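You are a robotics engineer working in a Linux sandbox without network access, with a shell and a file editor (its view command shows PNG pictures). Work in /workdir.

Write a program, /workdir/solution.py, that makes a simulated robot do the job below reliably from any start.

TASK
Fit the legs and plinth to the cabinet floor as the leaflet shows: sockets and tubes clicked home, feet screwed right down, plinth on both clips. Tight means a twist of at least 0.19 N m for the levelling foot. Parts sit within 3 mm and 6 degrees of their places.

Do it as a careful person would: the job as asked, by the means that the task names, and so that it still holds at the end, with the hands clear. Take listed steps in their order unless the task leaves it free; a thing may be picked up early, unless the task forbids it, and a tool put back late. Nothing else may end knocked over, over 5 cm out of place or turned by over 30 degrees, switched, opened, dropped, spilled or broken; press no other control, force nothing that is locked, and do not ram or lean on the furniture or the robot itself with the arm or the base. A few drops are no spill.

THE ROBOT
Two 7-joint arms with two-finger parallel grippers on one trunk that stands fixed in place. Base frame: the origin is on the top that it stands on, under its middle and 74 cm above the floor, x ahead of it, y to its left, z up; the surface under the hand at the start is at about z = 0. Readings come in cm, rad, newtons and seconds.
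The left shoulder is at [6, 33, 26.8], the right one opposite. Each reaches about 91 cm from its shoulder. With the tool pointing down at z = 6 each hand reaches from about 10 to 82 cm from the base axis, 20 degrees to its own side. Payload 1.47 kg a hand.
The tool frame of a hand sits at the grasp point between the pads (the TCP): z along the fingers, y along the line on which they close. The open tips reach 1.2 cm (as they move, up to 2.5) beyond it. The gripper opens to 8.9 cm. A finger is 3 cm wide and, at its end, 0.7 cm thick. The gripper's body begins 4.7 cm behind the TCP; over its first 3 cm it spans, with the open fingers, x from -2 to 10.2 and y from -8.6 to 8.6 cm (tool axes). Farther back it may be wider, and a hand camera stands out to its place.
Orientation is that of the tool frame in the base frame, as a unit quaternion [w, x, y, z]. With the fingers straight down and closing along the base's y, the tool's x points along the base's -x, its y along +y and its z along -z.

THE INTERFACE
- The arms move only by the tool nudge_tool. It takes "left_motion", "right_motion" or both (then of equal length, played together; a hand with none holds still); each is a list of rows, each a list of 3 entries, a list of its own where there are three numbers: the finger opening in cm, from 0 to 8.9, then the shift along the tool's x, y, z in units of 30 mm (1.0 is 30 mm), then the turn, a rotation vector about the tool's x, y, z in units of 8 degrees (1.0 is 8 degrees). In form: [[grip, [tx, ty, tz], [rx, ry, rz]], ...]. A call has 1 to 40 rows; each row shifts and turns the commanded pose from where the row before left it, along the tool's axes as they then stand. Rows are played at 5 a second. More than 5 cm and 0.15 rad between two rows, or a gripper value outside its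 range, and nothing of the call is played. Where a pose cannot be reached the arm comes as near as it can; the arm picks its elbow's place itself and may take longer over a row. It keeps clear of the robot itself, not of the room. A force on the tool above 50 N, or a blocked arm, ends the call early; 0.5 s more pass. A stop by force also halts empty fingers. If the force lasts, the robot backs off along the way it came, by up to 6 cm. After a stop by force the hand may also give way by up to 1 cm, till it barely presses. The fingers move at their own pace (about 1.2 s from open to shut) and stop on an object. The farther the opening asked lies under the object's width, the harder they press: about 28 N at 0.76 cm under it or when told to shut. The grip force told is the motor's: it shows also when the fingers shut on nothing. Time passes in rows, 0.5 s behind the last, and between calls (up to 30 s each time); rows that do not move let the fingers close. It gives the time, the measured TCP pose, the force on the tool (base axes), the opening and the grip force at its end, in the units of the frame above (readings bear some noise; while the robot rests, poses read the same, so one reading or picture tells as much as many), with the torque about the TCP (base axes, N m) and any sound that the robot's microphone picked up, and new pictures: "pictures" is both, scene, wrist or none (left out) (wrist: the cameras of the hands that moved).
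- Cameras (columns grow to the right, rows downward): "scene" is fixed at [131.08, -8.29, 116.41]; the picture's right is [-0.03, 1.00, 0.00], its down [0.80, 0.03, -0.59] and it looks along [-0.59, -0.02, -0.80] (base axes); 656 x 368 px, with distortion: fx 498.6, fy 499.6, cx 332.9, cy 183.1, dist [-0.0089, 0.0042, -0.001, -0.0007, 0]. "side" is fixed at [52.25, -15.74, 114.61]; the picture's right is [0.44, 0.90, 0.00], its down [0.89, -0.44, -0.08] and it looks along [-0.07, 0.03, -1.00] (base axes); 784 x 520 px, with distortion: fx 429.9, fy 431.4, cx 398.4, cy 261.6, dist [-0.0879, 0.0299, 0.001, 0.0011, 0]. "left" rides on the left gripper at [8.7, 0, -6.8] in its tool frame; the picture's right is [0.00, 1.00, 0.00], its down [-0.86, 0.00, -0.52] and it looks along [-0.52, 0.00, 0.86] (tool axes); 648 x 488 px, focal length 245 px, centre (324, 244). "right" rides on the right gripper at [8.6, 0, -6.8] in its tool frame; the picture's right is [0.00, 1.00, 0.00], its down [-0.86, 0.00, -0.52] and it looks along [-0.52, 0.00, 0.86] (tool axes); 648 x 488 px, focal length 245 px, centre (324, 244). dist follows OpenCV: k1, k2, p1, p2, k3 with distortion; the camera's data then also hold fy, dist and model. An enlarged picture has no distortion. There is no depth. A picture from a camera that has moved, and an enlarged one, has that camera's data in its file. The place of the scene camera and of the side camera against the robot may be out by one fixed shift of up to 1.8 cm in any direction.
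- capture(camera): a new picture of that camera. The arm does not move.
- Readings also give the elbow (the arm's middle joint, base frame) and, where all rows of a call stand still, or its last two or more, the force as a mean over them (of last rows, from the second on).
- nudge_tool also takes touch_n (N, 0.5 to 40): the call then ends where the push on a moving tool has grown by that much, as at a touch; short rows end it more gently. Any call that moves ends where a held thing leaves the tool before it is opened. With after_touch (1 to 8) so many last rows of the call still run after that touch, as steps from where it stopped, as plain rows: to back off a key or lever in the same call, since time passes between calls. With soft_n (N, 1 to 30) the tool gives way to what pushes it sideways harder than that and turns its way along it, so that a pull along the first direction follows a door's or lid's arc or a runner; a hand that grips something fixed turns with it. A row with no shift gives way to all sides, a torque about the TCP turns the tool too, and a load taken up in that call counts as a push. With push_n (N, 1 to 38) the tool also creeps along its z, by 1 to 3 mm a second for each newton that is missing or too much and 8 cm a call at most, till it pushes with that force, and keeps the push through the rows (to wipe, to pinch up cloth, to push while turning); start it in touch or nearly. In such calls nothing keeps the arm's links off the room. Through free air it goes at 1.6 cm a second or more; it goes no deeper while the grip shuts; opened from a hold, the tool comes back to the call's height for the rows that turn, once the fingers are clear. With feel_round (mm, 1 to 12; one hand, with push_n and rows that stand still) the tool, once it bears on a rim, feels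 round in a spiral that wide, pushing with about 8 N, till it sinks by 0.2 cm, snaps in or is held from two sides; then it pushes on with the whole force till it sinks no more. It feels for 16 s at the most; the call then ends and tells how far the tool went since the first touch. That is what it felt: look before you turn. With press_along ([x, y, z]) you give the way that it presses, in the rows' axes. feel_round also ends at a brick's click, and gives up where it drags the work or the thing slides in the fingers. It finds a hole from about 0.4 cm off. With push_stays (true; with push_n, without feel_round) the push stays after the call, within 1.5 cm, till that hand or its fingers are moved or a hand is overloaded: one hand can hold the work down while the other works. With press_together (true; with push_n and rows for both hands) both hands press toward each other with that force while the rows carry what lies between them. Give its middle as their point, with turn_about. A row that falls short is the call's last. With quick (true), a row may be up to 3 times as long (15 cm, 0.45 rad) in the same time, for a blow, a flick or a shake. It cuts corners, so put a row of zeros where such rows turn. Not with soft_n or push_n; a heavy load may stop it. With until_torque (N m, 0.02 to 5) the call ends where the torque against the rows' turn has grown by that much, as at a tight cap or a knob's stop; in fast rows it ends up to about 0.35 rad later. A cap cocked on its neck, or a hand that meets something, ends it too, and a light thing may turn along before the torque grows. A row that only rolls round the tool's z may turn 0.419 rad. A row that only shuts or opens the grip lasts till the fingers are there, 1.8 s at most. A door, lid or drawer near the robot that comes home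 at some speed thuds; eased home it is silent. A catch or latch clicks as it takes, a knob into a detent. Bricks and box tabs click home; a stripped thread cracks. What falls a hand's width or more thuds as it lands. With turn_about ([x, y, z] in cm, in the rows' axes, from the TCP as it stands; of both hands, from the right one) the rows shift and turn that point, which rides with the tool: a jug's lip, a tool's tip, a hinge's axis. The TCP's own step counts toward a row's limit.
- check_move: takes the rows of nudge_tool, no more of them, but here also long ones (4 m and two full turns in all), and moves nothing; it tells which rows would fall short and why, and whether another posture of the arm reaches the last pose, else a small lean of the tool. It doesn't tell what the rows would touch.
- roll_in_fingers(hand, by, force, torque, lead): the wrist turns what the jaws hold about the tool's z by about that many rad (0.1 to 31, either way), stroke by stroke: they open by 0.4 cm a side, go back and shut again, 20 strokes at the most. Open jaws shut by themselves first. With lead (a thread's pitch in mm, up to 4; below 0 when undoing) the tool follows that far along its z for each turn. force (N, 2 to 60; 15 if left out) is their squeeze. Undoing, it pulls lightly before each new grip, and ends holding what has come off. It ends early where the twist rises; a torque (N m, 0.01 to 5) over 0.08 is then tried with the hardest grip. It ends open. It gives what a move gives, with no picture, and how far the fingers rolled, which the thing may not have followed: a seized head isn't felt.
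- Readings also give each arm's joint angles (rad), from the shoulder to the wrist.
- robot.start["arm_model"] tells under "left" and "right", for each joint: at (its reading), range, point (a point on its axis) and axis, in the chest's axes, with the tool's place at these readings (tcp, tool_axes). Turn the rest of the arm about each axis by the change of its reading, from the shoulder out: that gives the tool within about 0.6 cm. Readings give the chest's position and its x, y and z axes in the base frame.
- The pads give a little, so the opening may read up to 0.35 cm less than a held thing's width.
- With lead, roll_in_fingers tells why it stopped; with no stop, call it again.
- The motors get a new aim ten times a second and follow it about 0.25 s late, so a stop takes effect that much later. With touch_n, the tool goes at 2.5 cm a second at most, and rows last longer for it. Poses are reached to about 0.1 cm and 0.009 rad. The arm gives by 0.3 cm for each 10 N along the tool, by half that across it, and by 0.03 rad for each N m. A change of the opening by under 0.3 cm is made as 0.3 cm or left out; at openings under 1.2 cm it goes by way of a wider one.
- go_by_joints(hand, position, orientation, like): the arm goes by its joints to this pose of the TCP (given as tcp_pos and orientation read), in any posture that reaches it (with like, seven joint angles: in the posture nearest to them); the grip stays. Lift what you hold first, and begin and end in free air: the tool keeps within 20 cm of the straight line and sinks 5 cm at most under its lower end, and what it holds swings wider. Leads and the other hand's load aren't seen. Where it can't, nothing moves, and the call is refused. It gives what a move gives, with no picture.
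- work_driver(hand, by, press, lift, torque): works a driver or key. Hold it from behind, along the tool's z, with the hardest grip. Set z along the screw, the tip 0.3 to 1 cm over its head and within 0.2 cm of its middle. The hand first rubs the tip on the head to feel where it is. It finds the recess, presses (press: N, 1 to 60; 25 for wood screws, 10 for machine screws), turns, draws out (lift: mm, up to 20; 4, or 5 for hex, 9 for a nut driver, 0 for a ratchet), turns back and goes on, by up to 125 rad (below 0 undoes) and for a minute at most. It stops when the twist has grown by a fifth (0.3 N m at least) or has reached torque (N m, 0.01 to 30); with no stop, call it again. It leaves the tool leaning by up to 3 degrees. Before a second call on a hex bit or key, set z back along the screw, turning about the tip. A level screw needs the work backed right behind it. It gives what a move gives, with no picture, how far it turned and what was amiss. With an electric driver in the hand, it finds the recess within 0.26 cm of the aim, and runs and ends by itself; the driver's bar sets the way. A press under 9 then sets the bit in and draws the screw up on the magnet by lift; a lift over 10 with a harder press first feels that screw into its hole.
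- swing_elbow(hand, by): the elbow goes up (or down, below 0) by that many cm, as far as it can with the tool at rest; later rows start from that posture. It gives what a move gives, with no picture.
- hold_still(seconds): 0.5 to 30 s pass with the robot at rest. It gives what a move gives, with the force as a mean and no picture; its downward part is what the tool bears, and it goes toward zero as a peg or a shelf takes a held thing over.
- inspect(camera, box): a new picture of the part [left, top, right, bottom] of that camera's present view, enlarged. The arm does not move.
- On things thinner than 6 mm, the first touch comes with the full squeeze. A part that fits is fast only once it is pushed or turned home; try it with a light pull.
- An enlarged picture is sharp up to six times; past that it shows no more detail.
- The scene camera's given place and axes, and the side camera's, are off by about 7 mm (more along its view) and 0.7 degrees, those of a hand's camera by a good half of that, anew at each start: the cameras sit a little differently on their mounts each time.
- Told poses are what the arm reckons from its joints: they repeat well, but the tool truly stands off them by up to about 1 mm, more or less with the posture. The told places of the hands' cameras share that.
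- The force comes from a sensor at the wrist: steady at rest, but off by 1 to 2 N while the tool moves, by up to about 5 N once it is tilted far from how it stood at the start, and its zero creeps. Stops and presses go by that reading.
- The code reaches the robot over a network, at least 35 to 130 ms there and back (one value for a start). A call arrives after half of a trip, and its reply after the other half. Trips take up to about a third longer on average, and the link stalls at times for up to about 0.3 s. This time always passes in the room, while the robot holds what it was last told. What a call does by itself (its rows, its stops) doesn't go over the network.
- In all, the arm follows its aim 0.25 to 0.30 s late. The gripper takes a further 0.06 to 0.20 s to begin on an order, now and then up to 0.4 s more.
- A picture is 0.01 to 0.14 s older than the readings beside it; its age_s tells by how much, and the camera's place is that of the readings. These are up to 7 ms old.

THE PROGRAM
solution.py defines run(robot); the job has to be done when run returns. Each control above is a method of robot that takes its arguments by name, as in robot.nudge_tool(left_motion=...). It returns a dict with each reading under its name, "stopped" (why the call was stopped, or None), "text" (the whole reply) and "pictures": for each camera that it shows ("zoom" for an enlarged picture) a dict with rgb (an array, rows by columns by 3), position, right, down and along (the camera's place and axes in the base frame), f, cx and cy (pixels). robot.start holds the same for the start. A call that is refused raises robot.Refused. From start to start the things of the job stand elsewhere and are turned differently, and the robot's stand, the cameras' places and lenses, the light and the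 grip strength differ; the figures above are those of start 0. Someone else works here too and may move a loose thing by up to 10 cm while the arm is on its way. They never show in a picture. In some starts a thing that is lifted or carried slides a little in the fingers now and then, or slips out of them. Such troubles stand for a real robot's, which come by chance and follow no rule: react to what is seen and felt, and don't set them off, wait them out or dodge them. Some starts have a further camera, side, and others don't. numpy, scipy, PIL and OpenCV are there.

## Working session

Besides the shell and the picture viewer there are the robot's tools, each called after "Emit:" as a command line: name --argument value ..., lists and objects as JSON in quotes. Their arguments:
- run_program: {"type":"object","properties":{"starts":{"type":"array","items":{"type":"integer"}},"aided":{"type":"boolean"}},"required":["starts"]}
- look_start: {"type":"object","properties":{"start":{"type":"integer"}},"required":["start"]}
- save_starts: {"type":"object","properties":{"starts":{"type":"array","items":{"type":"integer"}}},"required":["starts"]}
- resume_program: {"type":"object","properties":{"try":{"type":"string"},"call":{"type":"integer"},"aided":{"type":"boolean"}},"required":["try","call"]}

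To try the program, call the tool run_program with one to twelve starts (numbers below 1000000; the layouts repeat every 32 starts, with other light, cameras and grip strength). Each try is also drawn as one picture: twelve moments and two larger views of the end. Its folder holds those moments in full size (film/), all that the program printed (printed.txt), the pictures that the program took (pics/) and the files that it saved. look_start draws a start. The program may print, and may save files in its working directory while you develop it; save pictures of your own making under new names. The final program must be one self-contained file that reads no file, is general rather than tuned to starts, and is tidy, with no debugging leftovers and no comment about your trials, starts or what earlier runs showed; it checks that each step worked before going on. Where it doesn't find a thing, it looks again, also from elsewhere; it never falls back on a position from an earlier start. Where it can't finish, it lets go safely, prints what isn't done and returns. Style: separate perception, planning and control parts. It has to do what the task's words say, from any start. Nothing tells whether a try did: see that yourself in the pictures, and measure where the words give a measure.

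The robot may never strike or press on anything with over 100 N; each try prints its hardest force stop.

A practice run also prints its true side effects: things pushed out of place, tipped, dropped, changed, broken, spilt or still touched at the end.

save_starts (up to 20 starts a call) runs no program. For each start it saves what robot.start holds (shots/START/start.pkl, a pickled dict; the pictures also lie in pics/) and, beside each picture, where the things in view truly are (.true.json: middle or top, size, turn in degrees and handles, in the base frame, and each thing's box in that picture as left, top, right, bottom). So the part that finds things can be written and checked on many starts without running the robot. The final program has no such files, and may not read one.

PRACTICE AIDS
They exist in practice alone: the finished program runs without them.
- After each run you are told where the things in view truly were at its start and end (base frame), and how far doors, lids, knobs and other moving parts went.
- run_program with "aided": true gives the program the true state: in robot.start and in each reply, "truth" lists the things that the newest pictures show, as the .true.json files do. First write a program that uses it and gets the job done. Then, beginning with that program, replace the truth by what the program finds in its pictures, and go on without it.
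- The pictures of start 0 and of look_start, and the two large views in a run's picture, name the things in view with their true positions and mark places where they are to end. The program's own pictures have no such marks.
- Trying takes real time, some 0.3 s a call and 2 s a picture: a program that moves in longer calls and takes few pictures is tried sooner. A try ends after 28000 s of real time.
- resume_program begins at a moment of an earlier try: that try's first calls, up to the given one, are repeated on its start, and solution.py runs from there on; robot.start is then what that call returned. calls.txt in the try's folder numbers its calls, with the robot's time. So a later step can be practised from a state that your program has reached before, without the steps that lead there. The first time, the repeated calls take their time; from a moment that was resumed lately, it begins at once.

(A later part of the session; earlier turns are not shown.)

Emit:
run_program --starts '[295,297,298,300,301,303,309,311,312,314]'

```text
start 295: the program ran to its end; ended at 1139 s after 625 calls; force stops 0; side effects: none; picture: runs/044_start295/film.png
truly, at the start (base frame, cm): plinth clip middle [38.2, 24.0, 1.9], turned -165.0 degrees; plinth clip middle [17.0, 36.4, 1.9], turned -147.0 degrees; plinth board middle [76.3, -33.2, 7.5], turned 45.0 degrees; leg socket middle [34.8, 16.6, 2.1], turned 136.0 degrees; leg tube middle [71.6, -7.0, 1.5], turned 54.0 degrees; levelling foot middle [61.0, -20.1, 2.5], turned -83.0 degrees; leg socket middle [25.9, 24.1, 2.1], turned 110.0 degrees; leg tube middle [73.8, -13.0, 1.5], turned -106.0 degrees; levelling foot middle [68.4, -29.5, 2.5], turned 142.0 degrees; leg socket middle [24.2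, 3.5, 2.1], turned -74.0 degrees; leg tube middle [65.8, -14.9, 5.2], turned 131.0 degrees; levelling foot middle [46.2, -32.5, 2.5], turned -84.0 degrees; leg socket middle [11.0, 4.8, 2.1], turned 122.0 degrees; leg tube middle [74.9, -23.2, 1.5], turned 176.0 degrees; levelling foot middle [59.2, -39.8, 2.5], turned 60.0 degrees; cabinet floor panel middle [47.5, -4.1, 0.9], turned 135.0 degrees
truly, at the end (base frame, cm): plinth clip middle [49.3, -16.5, 6.9], turned 134.0 degrees; plinth clip middle [35.2, -2.3, 6.9], turned 134.0 degrees; plinth board middle [39.5, -12.1, 8.9], turned 135.0 degrees; leg socket middle [61.0, -4.9, 3.0], turned 135.0 degrees; leg tube middle [46.9, 9.3, 7.6], turned -38.0 degrees; levelling foot middle [46.9, 9.3, 13.9], turned -71.0 degrees; leg socket middle [46.9, 9.3, 3.0], turned 135.0 degrees; leg tube middle [50.3, -15.4, 7.6], turned -165.0 degrees; levelling foot middle [50.3, -15.4, 13.9], turned 138.0 degrees; leg socket middle [50.3, -15.4, 3.0], turned -135.0 degrees; leg tube middle [36.2, -1.2, 7.6], turned 131.0 degrees; levelling foot middle [36.2, -1.2, 13.9], turned -79.0 degrees; leg socket middle [36.2, -1.2, 3.0], turned 135.0 degrees; leg tube middle [61.0, -4.9, 7.6], turned -160.0 degrees; levelling foot middle [61.0, -4.9, 13.9], turned 71.0 degrees; cabinet leaflet middle [40.0, -51.9, 13.3], turned 138.0 degrees
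Trying again: a clip is not where it was.
Trying again: the left hand cannot get to its goal.
Trying again: the left hand cannot get to its goal.

start 297: the program ran to its end; ended at 910 s after 548 calls; force stops 0; side effects: none; picture: runs/044_start297/film.png
truly, at the start (base frame, cm): plinth clip middle [39.4, 21.0, 1.9], turned -166.0 degrees; plinth clip middle [36.3, 33.6, 1.9], turned -172.0 degrees; plinth board middle [76.3, -33.2, 7.5], turned 45.0 degrees; leg socket middle [28.8, 16.3, 2.1], turned -76.0 degrees; leg tube middle [75.8, -9.5, 1.5], turned 43.0 degrees; levelling foot middle [61.3, -20.7, 2.5], turned -173.0 degrees; leg socket middle [26.0, 27.5, 2.1], turned 113.0 degrees; leg tube middle [83.0, -15.8, 1.5], turned 45.0 degrees; levelling foot middle [57.0, -40.8, 2.5], turned -100.0 degrees; leg socket middle [21.6, -8.3, 2.1], turned -78.0 degrees; leg tube middle [69.5, -13.8, 1.5], turned -31.0 degrees; levelling foot middle [42.8, -32.0, 2.5], turned 147.0 degrees; leg socket middle [16.6, 21.7, 2.1], turned -64.0 degrees; leg tube middle [75.2, -21.7, 5.2], turned 151.0 degrees; levelling foot middle [69.4, -26.7, 2.5], turned 172.0 degrees; cabinet floor panel middle [47.5, -4.1, 0.9], turned 135.0 degrees
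truly, at the end (base frame, cm): plinth clip middle [39.4, 21.0, 1.9], turned -166.0 degrees; plinth clip middle [36.3, 33.6, 1.9], turned -172.0 degrees; plinth board middle [76.3, -33.2, 7.5], turned 45.0 degrees; leg socket middle [60.9, -4.8, 3.0], turned -135.0 degrees; leg tube middle [61.0, -4.8, 7.6], turned -165.0 degrees; levelling foot middle [61.3, -20.7, 2.5], turned -173.0 degrees; leg socket middle [36.2, -1.3, 3.0], turned 45.0 degrees; leg tube middle [50.4, -15.4, 7.6], turned 146.0 degrees; levelling foot middle [57.0, -40.8, 2.5], turned -100.0 degrees; leg socket middle [50.4, -15.4, 3.0], turned -135.0 degrees; leg tube middle [46.8, 9.3, 7.6], turned -30.0 degrees; levelling foot middle [42.8, -32.0, 2.5], turned 147.0 degrees; leg socket middle [46.8, 9.3, 3.0], turned -44.0 degrees; leg tube middle [36.2, -1.3, 7.6], turned 163.0 degrees; levelling foot middle [69.4, -26.7, 2.5], turned 172.0 degrees; cabinet leaflet middle [38.2, -51.8, 13.3], turned 135.0 degrees
Trying again: the tube did not click.
Trying again: the tube did not click.
Trying again: the tube did not click.
Trying again: the tube did not click.
Trying again: the tube did not click.
Trying again: the tube did not click.
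Trying again: the tube did not click.
Trying again: the tube did not click.
Trying again: the tube did not click.
Giving up: the tube did not click.
Not done: tube 4, clip 1, clip 2, foot 1, foot 2, foot 3, foot 4, plinth 1

start 298: the program ran to its end; ended at 1135 s after 600 calls; force stops 0; side effects: none; picture: runs/044_start298/film.png
truly, at the start (base frame, cm): plinth clip middle [35.6, 27.6, 1.9], turned -118.0 degrees; plinth clip middle [25.7, 31.2, 1.9], turned 72.0 degrees; plinth board middle [76.3, -33.2, 7.5], turned 45.0 degrees; leg socket middle [36.2, 12.7, 2.2], turned -99.0 degrees; leg tube middle [74.4, -12.7, 1.5], turned 4.0 degrees; levelling foot middle [86.7, -38.9, 2.5], turned 179.0 degrees; leg socket middle [22.2, 23.9, 2.1], turned 141.0 degrees; leg tube middle [82.6, -17.4, 1.5], turned -17.0 degrees; levelling foot middle [56.6, -25.1, 2.5], turned -162.0 degrees; leg socket middle [18.8, 4.3, 2.1], turned -95.0 degrees; leg tube middle [65.6, -16.5, 5.2], turned 135.0 degrees; levelling foot middle [39.3, -23.6, 2.5], turned 176.0 degrees; leg socket middle [8.5, 12.5, 2.1], turned 137.0 degrees; leg tube middle [68.5, -23.3, 1.5], turned -136.0 degrees; levelling foot middle [51.5, -33.2, 2.5], turned 122.0 degrees; cabinet floor panel middle [47.5, -4.1, 0.9], turned 135.0 degrees
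truly, at the end (base frame, cm): plinth clip middle [49.3, -16.5, 6.9], turned 136.0 degrees; plinth clip middle [35.2, -2.3, 6.9], turned 136.0 degrees; plinth board middle [39.6, -12.1, 8.9], turned 135.0 degrees; leg socket middle [61.0, -4.9, 3.0], turned -135.0 degrees; leg tube middle [46.9, 9.3, 7.6], turned 24.0 degrees; levelling foot middle [50.3, -15.4, 13.9], turned -98.0 degrees; leg socket middle [46.9, 9.3, 3.0], turned 135.0 degrees; leg tube middle [50.3, -15.4, 7.6], turned -6.0 degrees; levelling foot middle [46.9, 9.3, 13.9], turned -154.0 degrees; leg socket middle [50.3, -15.4, 3.0], turned -135.0 degrees; leg tube middle [36.3, -1.2, 7.6], turned 134.0 degrees; levelling foot middle [36.3, -1.2, 13.9], turned -171.0 degrees; leg socket middle [36.3, -1.2, 3.0], turned -135.0 degrees; leg tube middle [61.0, -4.9, 7.6], turned -31.0 degrees; levelling foot middle [61.0, -4.9, 13.9], turned 128.0 degrees; cabinet leaflet middle [38.5, -47.1, 13.3], turned 130.0 degrees

start 300: the program ran to its end; ended at 1113 s after 607 calls; force stops 0; side effects: none; picture: runs/044_start300/film.png
truly, at the start (base frame, cm): plinth clip middle [30.3, 14.1, 1.9], turned 71.0 degrees; plinth clip middle [12.4, 24.0, 1.9], turned -79.0 degrees; plinth board middle [69.3, -40.3, 7.5], turned 45.0 degrees; leg socket middle [24.0, 8.7, 2.1], turned 142.0 degrees; leg tube middle [62.6, -7.9, 1.5], turned -45.0 degrees; levelling foot middle [55.9, -30.9, 2.5], turned -29.0 degrees; leg socket middle [17.5, 12.6, 2.1], turned 136.0 degrees; leg tube middle [71.1, -18.5, 1.5], turned 64.0 degrees; levelling foot middle [46.5, -41.1, 2.5], turned -29.0 degrees; leg socket middle [10.0, -2.2, 2.1], turned -40.0 degrees; leg tube middle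 [58.3, -19.7, 5.2], turned -53.0 degrees; levelling foot middle [35.2, -31.3, 2.5], turned -140.0 degrees; leg socket middle [4.2, 9.1, 2.1], turned 139.0 degrees; leg tube middle [64.3, -24.0, 1.5], turned 52.0 degrees; levelling foot middle [62.8, -36.7, 2.5], turned 124.0 degrees; cabinet floor panel middle [40.4, -11.2, 0.9], turned 135.0 degrees
truly, at the end (base frame, cm): plinth clip middle [42.2, -23.5, 6.9], turned 136.0 degrees; plinth clip middle [28.1, -9.3, 6.9], turned 135.0 degrees; plinth board middle [32.4, -19.1, 8.9], turned 135.0 degrees; leg socket middle [53.9, -12.0, 3.0], turned 135.0 degrees; leg tube middle [53.9, -12.0, 7.6], turned 94.0 degrees; levelling foot middle [39.8, 2.3, 13.9], turned -17.0 degrees; leg socket middle [43.2, -22.5, 3.0], turned 45.0 degrees; leg tube middle [43.2, -22.5, 7.6], turned 14.0 degrees; levelling foot middle [53.9, -12.0, 13.9], turned -19.0 degrees; leg socket middle [39.8, 2.3, 3.0], turned -135.0 degrees; leg tube middle [29.2, -8.3, 7.6], turned -44.0 degrees; levelling foot middle [29.2, -8.3, 13.9], turned -133.0 degrees; leg socket middle [29.2, -8.3, 3.0], turned 135.0 degrees; leg tube middle [39.8, 2.3, 7.6], turned -102.0 degrees; levelling foot middle [43.2, -22.5, 13.9], turned 116.0 degrees; cabinet leaflet middle [37.0, -56.2, 13.3], turned 136.0 degrees
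Trying again: the right hand cannot get to its goal.
Trying again: the clip has left the fingers.

start 301: the program ran to its end; ended at 1206 s after 625 calls; force stops 0; side effects: none; picture: runs/044_start301/film.png
truly, at the start (base frame, cm): plinth clip middle [31.2, 12.6, 1.9], turned 46.0 degrees; plinth clip middle [23.0, 26.5, 1.9], turned 34.0 degrees; plinth board middle [69.3, -40.3, 7.5], turned 45.0 degrees; leg socket middle [24.3, 8.3, 2.1], turned 16.0 degrees; leg tube middle [66.7, -20.8, 1.5], turned 68.0 degrees; levelling foot middle [63.1, -55.3, 2.5], turned 45.0 degrees; leg socket middle [18.2, 20.9, 2.1], turned 133.0 degrees; leg tube middle [73.2, -24.8, 1.5], turned 5.0 degrees; levelling foot middle [55.2, -35.0, 2.5], turned 112.0 degrees; leg socket middle [15.6, -2.0, 2.1], turned 26.0 degrees; leg tube middle [61.1, -24.0, 1.5], turned 86.0 degrees; levelling foot middle [33.8, -31.0, 2.5], turned -146.0 degrees; leg socket middle [11.9, 9.4, 2.1], turned 38.0 degrees; leg tube middle [69.7, -30.8, 1.5], turned 14.0 degrees; levelling foot middle [40.1, -44.8, 2.5], turned -67.0 degrees; cabinet leaflet middle [27.6, -58.0, 13.3], turned 145.0 degrees
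truly, at the end (base frame, cm): plinth clip middle [42.2, -23.5, 6.9], turned 135.0 degrees; plinth clip middle [28.1, -9.4, 6.9], turned 135.0 degrees; plinth board middle [32.4, -19.2, 8.9], turned 135.0 degrees; leg socket middle [53.9, -11.9, 3.0], turned -45.0 degrees; leg tube middle [39.8, 2.3, 7.6], turned 79.0 degrees; levelling foot middle [53.9, -11.9, 13.9], turned 58.0 degrees; leg socket middle [43.3, -22.5, 3.0], turned 45.0 degrees; leg tube middle [43.3, -22.5, 7.6], turned 54.0 degrees; levelling foot middle [39.8, 2.3, 13.9], turned 119.0 degrees; leg socket middle [29.2, -8.3, 3.0], turned 45.0 degrees; leg tube middle [29.2, -8.3, 7.6], turned 130.0 degrees; levelling foot middle [29.2, -8.3, 13.9], turned -133.0 degrees; leg socket middle [39.8, 2.3, 3.0], turned 45.0 degrees; leg tube middle [53.9, -11.9, 7.6], turned 125.0 degrees; levelling foot middle [43.3, -22.5, 13.9], turned -56.0 degrees; cabinet leaflet middle [27.6, -58.0, 13.3], turned 145.0 degrees
Trying again: a socket is not where it was.

start 303: the program ran to its end; ended at 1153 s after 628 calls; force stops 0; side effects: none; picture: runs/044_start303/film.png
truly, at the start (base frame, cm): plinth clip middle [37.9, 21.5, 1.9], turned -37.0 degrees; plinth clip middle [24.2, 36.1, 1.9], turned 143.0 degrees; plinth board middle [76.3, -33.2, 7.5], turned 45.0 degrees; leg socket middle [29.1, 13.7, 2.1], turned -4.0 degrees; leg tube middle [71.2, -10.5, 1.5], turned -141.0 degrees; levelling foot middle [46.4, -31.9, 2.5], turned 51.0 degrees; leg socket middle [21.4, 24.8, 2.1], turned -62.0 degrees; leg tube middle [79.9, -18.8, 5.2], turned 121.0 degrees; levelling foot middle [71.6, -28.9, 2.5], turned 138.0 degrees; leg socket middle [19.9, -0.8,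 2.1], turned 170.0 degrees; leg tube middle [60.0, -21.3, 1.5], turned -165.0 degrees; levelling foot middle [62.9, -32.2, 2.5], turned 75.0 degrees; leg socket middle [12.0, 14.2, 2.1], turned 47.0 degrees; leg tube middle [70.7, -18.5, 1.5], turned -163.0 degrees; levelling foot middle [54.4, -39.4, 2.5], turned -113.0 degrees; cabinet floor panel middle [47.5, -4.1, 0.9], turned 135.0 degrees
truly, at the end (base frame, cm): plinth clip middle [49.3, -16.5, 6.9], turned 135.0 degrees; plinth clip middle [35.2, -2.3, 6.9], turned 135.0 degrees; plinth board middle [39.6, -12.1, 8.9], turned 135.0 degrees; leg socket middle [61.0, -4.9, 3.0], turned -45.0 degrees; leg tube middle [50.3, -15.4, 7.6], turned 145.0 degrees; levelling foot middle [36.2, -1.2, 13.9], turned 79.0 degrees; leg socket middle [46.9, 9.3, 3.0], turned -45.0 degrees; leg tube middle [36.2, -1.2, 7.6], turned 165.0 degrees; levelling foot middle [50.3, -15.4, 13.9], turned 130.0 degrees; leg socket middle [50.3, -15.4, 3.0], turned 134.0 degrees; leg tube middle [46.9, 9.3, 7.6], turned 161.0 degrees; levelling foot middle [46.9, 9.3, 13.9], turned 84.0 degrees; leg socket middle [36.3, -1.2, 3.0], turned 135.0 degrees; leg tube middle [61.0, -4.9, 7.6], turned -46.0 degrees; levelling foot middle [61.0, -4.9, 13.9], turned -107.0 degrees; cabinet leaflet middle [37.1, -49.6, 13.3], turned 122.0 degrees
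Trying again: the tube has to be taken another way.
Trying again: the tube has left the fingers.

start 309: the program ran to its end; ended at 1212 s after 640 calls; force stops 0; side effects: none; picture: runs/044_start309/film.png
truly, at the start (base frame, cm): plinth clip middle [37.5, 22.2, 1.9], turned -61.0 degrees; plinth clip middle [29.9, 34.0, 1.9], turned 99.0 degrees; plinth board middle [76.3, -33.2, 7.5], turned 45.0 degrees; leg socket middle [32.7, 12.2, 2.1], turned 122.0 degrees; leg tube middle [73.2, -8.5, 1.5], turned 115.0 degrees; levelling foot middle [59.7, -20.9, 2.5], turned 162.0 degrees; leg socket middle [26.2, 22.8, 2.1], turned 167.0 degrees; leg tube middle [79.4, -17.1, 1.5], turned 118.0 degrees; levelling foot middle [63.4, -32.9, 2.5], turned -69.0 degrees; leg socket middle [20.7, -5.0, 2.1], turned 24.0 degrees; leg tube middle [66.8, -14.6, 1.5], turned -125.0 degrees; levelling foot middle [49.0, -34.9, 2.5], turned -151.0 degrees; leg socket middle [9.4, 10.0, 2.1], turned 82.0 degrees; leg tube middle [70.4, -22.0, 1.5], turned -139.0 degrees; levelling foot middle [77.0, -47.1, 2.5], turned 69.0 degrees; cabinet floor panel middle [47.5, -4.1, 0.9], turned 135.0 degrees
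truly, at the end (base frame, cm): plinth clip middle [49.3, -16.5, 6.9], turned 135.0 degrees; plinth clip middle [35.2, -2.3, 6.9], turned 135.0 degrees; plinth board middle [39.5, -12.1, 8.9], turned 135.0 degrees; leg socket middle [50.3, -15.4, 3.0], turned 45.0 degrees; leg tube middle [36.3, -1.2, 7.6], turned 135.0 degrees; levelling foot middle [46.9, 9.3, 13.9], turned 168.0 degrees; leg socket middle [61.0, -4.9, 3.0], turned 135.0 degrees; leg tube middle [61.0, -4.9, 7.6], turned 149.0 degrees; levelling foot middle [61.0, -4.9, 13.9], turned -62.0 degrees; leg socket middle [46.9, 9.3, 3.0], turned -45.0 degrees; leg tube middle [46.9, 9.3, 7.6], turned 33.0 degrees; levelling foot middle [36.3, -1.2, 13.9], turned -133.0 degrees; leg socket middle [36.3, -1.2, 3.0], turned 135.0 degrees; leg tube middle [50.3, -15.4, 7.6], turned -125.0 degrees; levelling foot middle [50.3, -15.4, 13.9], turned 151.0 degrees; cabinet leaflet middle [35.1, -46.8, 13.3], turned 141.0 degrees

start 311: the program ran to its end; ended at 1096 s after 605 calls; force stops 0; side effects: none; picture: runs/044_start311/film.png
truly, at the start (base frame, cm): plinth clip middle [32.9, 15.7, 1.9], turned 46.0 degrees; plinth clip middle [24.4, 22.4, 1.9], turned 88.0 degrees; plinth board middle [69.3, -40.3, 7.5], turned 45.0 degrees; leg socket middle [27.1, 6.1, 2.1], turned 129.0 degrees; leg tube middle [65.2, -15.0, 5.2], turned 130.0 degrees; levelling foot middle [52.0, -29.0, 2.5], turned 155.0 degrees; leg socket middle [11.6, 16.3, 2.1], turned -51.0 degrees; leg tube middle [70.7, -24.2, 1.5], turned -146.0 degrees; levelling foot middle [63.3, -35.1, 2.5], turned 60.0 degrees; leg socket middle [21.3, 1.3, 2.1], turned 133.0 degrees; leg tube middle [58.0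, -21.2, 1.5], turned 51.0 degrees; levelling foot middle [33.8, -31.3, 2.5], turned 65.0 degrees; leg socket middle [16.8, 9.6, 2.1], turned -69.0 degrees; leg tube middle [64.2, -24.0, 1.5], turned -136.0 degrees; levelling foot middle [47.6, -36.9, 2.5], turned 47.0 degrees; cabinet floor panel middle [40.4, -11.2, 0.9], turned 135.0 degrees
truly, at the end (base frame, cm): plinth clip middle [42.2, -23.5, 6.9], turned 136.0 degrees; plinth clip middle [28.2, -9.2, 6.9], turned 136.0 degrees; plinth board middle [32.5, -19.1, 8.9], turned 135.0 degrees; leg socket middle [53.9, -12.0, 3.0], turned 135.0 degrees; leg tube middle [29.1, -8.3, 7.6], turned 133.0 degrees; levelling foot middle [39.8, 2.3, 13.9], turned 150.0 degrees; leg socket middle [29.1, -8.3, 3.0], turned -45.0 degrees; leg tube middle [53.9, -12.0, 7.6], turned 78.0 degrees; levelling foot middle [43.2, -22.5, 13.9], turned 51.0 degrees; leg socket middle [39.8, 2.3, 3.0], turned 134.0 degrees; leg tube middle [39.8, 2.3, 7.6], turned 100.0 degrees; levelling foot middle [29.1, -8.3, 13.9], turned 73.0 degrees; leg socket middle [43.2, -22.5, 3.0], turned -135.0 degrees; leg tube middle [43.2, -22.5, 7.6], turned -21.0 degrees; levelling foot middle [53.9, -12.0, 13.9], turned 58.0 degrees; cabinet leaflet middle [32.3, -55.6, 13.3], turned 142.0 degrees
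Trying again: a socket is not where it was.
Trying again: the tube has left the fingers.

start 312: the program ran to its end; ended at 1264 s after 655 calls; force stops 0; side effects: none; picture: runs/044_start312/film.png
truly, at the start (base frame, cm): plinth clip middle [37.8, 21.5, 1.9], turned 46.0 degrees; plinth clip middle [26.7, 30.5, 1.9], turned 86.0 degrees; plinth board middle [76.3, -33.2, 7.5], turned 45.0 degrees; leg socket middle [29.8, 20.0, 2.1], turned 140.0 degrees; leg tube middle [74.8, -7.2, 1.5], turned -17.0 degrees; levelling foot middle [67.6, -28.5, 2.5], turned -33.0 degrees; leg socket middle [15.6, 7.1, 2.1], turned 153.0 degrees; leg tube middle [80.9, -15.4, 1.5], turned -64.0 degrees; levelling foot middle [54.3, -27.6, 2.5], turned 91.0 degrees; leg socket middle [18.2, -4.9, 2.1], turned -104.0 degrees; leg tube middle [65.4, -17.2, 1.5], turned -143.0 degrees; levelling foot middle [78.3, -44.4, 2.5], turned -15.0 degrees; leg socket middle [24.7, 9.5, 2.1], turned 117.0 degrees; leg tube middle [74.2, -21.3, 1.5], turned 30.0 degrees; levelling foot middle [60.3, -35.2, 2.5], turned 169.0 degrees; cabinet leaflet middle [39.0, -43.5, 13.3], turned 145.0 degrees
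truly, at the end (base frame, cm): plinth clip middle [49.2, -16.5, 6.9], turned 135.0 degrees; plinth clip middle [35.2, -2.2, 6.9], turned 135.0 degrees; plinth board middle [39.5, -12.1, 8.9], turned 134.0 degrees; leg socket middle [61.0, -4.9, 3.0], turned 135.0 degrees; leg tube middle [36.2, -1.2, 7.6], turned 14.0 degrees; levelling foot middle [46.9, 9.3, 13.9], turned -29.0 degrees; leg socket middle [36.2, -1.2, 3.0], turned 135.0 degrees; leg tube middle [46.9, 9.3, 7.6], turned 18.0 degrees; levelling foot middle [36.2, -1.2, 13.9], turned 108.0 degrees; leg socket middle [46.9, 9.3, 3.0], turned -135.0 degrees; leg tube middle [61.0, -4.9, 7.6], turned -102.0 degrees; levelling foot middle [50.3, -15.4, 13.9], turned 82.0 degrees; leg socket middle [50.3, -15.4, 3.0], turned 45.0 degrees; leg tube middle [50.3, -15.4, 7.6], turned 88.0 degrees; levelling foot middle [61.0, -4.9, 13.9], turned 165.0 degrees; cabinet leaflet middle [39.0, -43.5, 13.3], turned 145.0 degrees
Trying again: a socket is not where it was.
Trying again: the tube has left the fingers.
Trying again: the clip has left the fingers.

start 314: the program ran to its end; ended at 1316 s after 715 calls; force stops 0; side effects: none; picture: runs/044_start314/film.png
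truly, at the start (base frame, cm): plinth clip middle [40.1, 22.8, 1.9], turned 41.0 degrees; plinth clip middle [18.9, 36.3, 1.9], turned 32.0 degrees; plinth board middle [76.3, -33.2, 7.5], turned 45.0 degrees; leg socket middle [29.4, 18.9, 2.1], turned -148.0 degrees; leg tube middle [73.1, -12.4, 1.5], turned -156.0 degrees; levelling foot middle [81.5, -18.3, 2.5], turned 127.0 degrees; leg socket middle [23.9, 24.8, 2.1], turned 151.0 degrees; leg tube middle [77.0, -23.4, 5.2], turned 148.0 degrees; levelling foot middle [55.9, -40.3, 2.5], turned -145.0 degrees; leg socket middle [23.1, 3.5, 2.1], turned 130.0 degrees; leg tube middle [62.7, -17.6, 1.5], turned 110.0 degrees; levelling foot middle [65.8, -28.6, 2.5], turned -164.0 degrees; leg socket middle [13.8, 7.1, 2.1], turned 38.0 degrees; leg tube middle [73.2, -19.4, 5.2], turned 137.0 degrees; levelling foot middle [48.4, -33.2, 2.5], turned -32.0 degrees; cabinet floor panel middle [47.5, -4.1, 0.9], turned 135.0 degrees
truly, at the end (base frame, cm): plinth clip middle [49.2, -16.4, 6.9], turned 136.0 degrees; plinth clip middle [35.2, -2.2, 6.9], turned 136.0 degrees; plinth board middle [39.6, -12.1, 8.9], turned 135.0 degrees; leg socket middle [60.9, -4.9, 3.0], turned 135.0 degrees; leg tube middle [60.9, -4.9, 7.6], turned -160.0 degrees; levelling foot middle [50.3, -15.4, 13.9], turned 127.0 degrees; leg socket middle [36.2, -1.2, 3.0], turned 135.0 degrees; leg tube middle [50.3, -15.4, 7.6], turned 148.0 degrees; levelling foot middle [60.9, -4.9, 13.9], turned -139.0 degrees; leg socket middle [50.3, -15.4, 3.0], turned 44.0 degrees; leg tube middle [46.9, 9.3, 7.6], turned -105.0 degrees; levelling foot middle [46.9, 9.3, 13.9], turned -154.0 degrees; leg socket middle [46.9, 9.3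, 3.0], turned 45.0 degrees; leg tube middle [36.2, -1.2, 7.6], turned 146.0 degrees; levelling foot middle [36.2, -1.2, 13.9], turned -20.0 degrees; cabinet leaflet middle [37.0, -49.7, 13.3], turned 146.0 degrees
Trying again: the tube has left the fingers.
Trying again: the tube has left the fingers.
```

```bash
cd /workdir && md5sum solution.py tmp/final_044.py && wc -l solution.py && ls runs | tail -12 && cat runs/044_start297/printed.txt | head -50 && wc -l runs/044_start297/calls.txt
```

```text
a6b0043fffff902027ff2abc467f27c0  solution.py
a6b0043fffff902027ff2abc467f27c0  tmp/final_044.py
2193 solution.py
043_start260
043_start262
044_start295
044_start297
044_start298
044_start300
044_start301
044_start303
044_start309
044_start311
044_start312
044_start314
Trying again: the tube did not click.
Trying again: the tube did not click.
Trying again: the tube did not click.
Trying again: the tube did not click.
Trying again: the tube did not click.
Trying again: the tube did not click.
Trying again: the tube did not click.
Trying again: the tube did not click.
Trying again: the tube did not click.
Giving up: the tube did not click.
Not done: tube 4, clip 1, clip 2, foot 1, foot 2, foot 3, foot 4, plinth 1
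547 runs/044_start297/calls.txt
```

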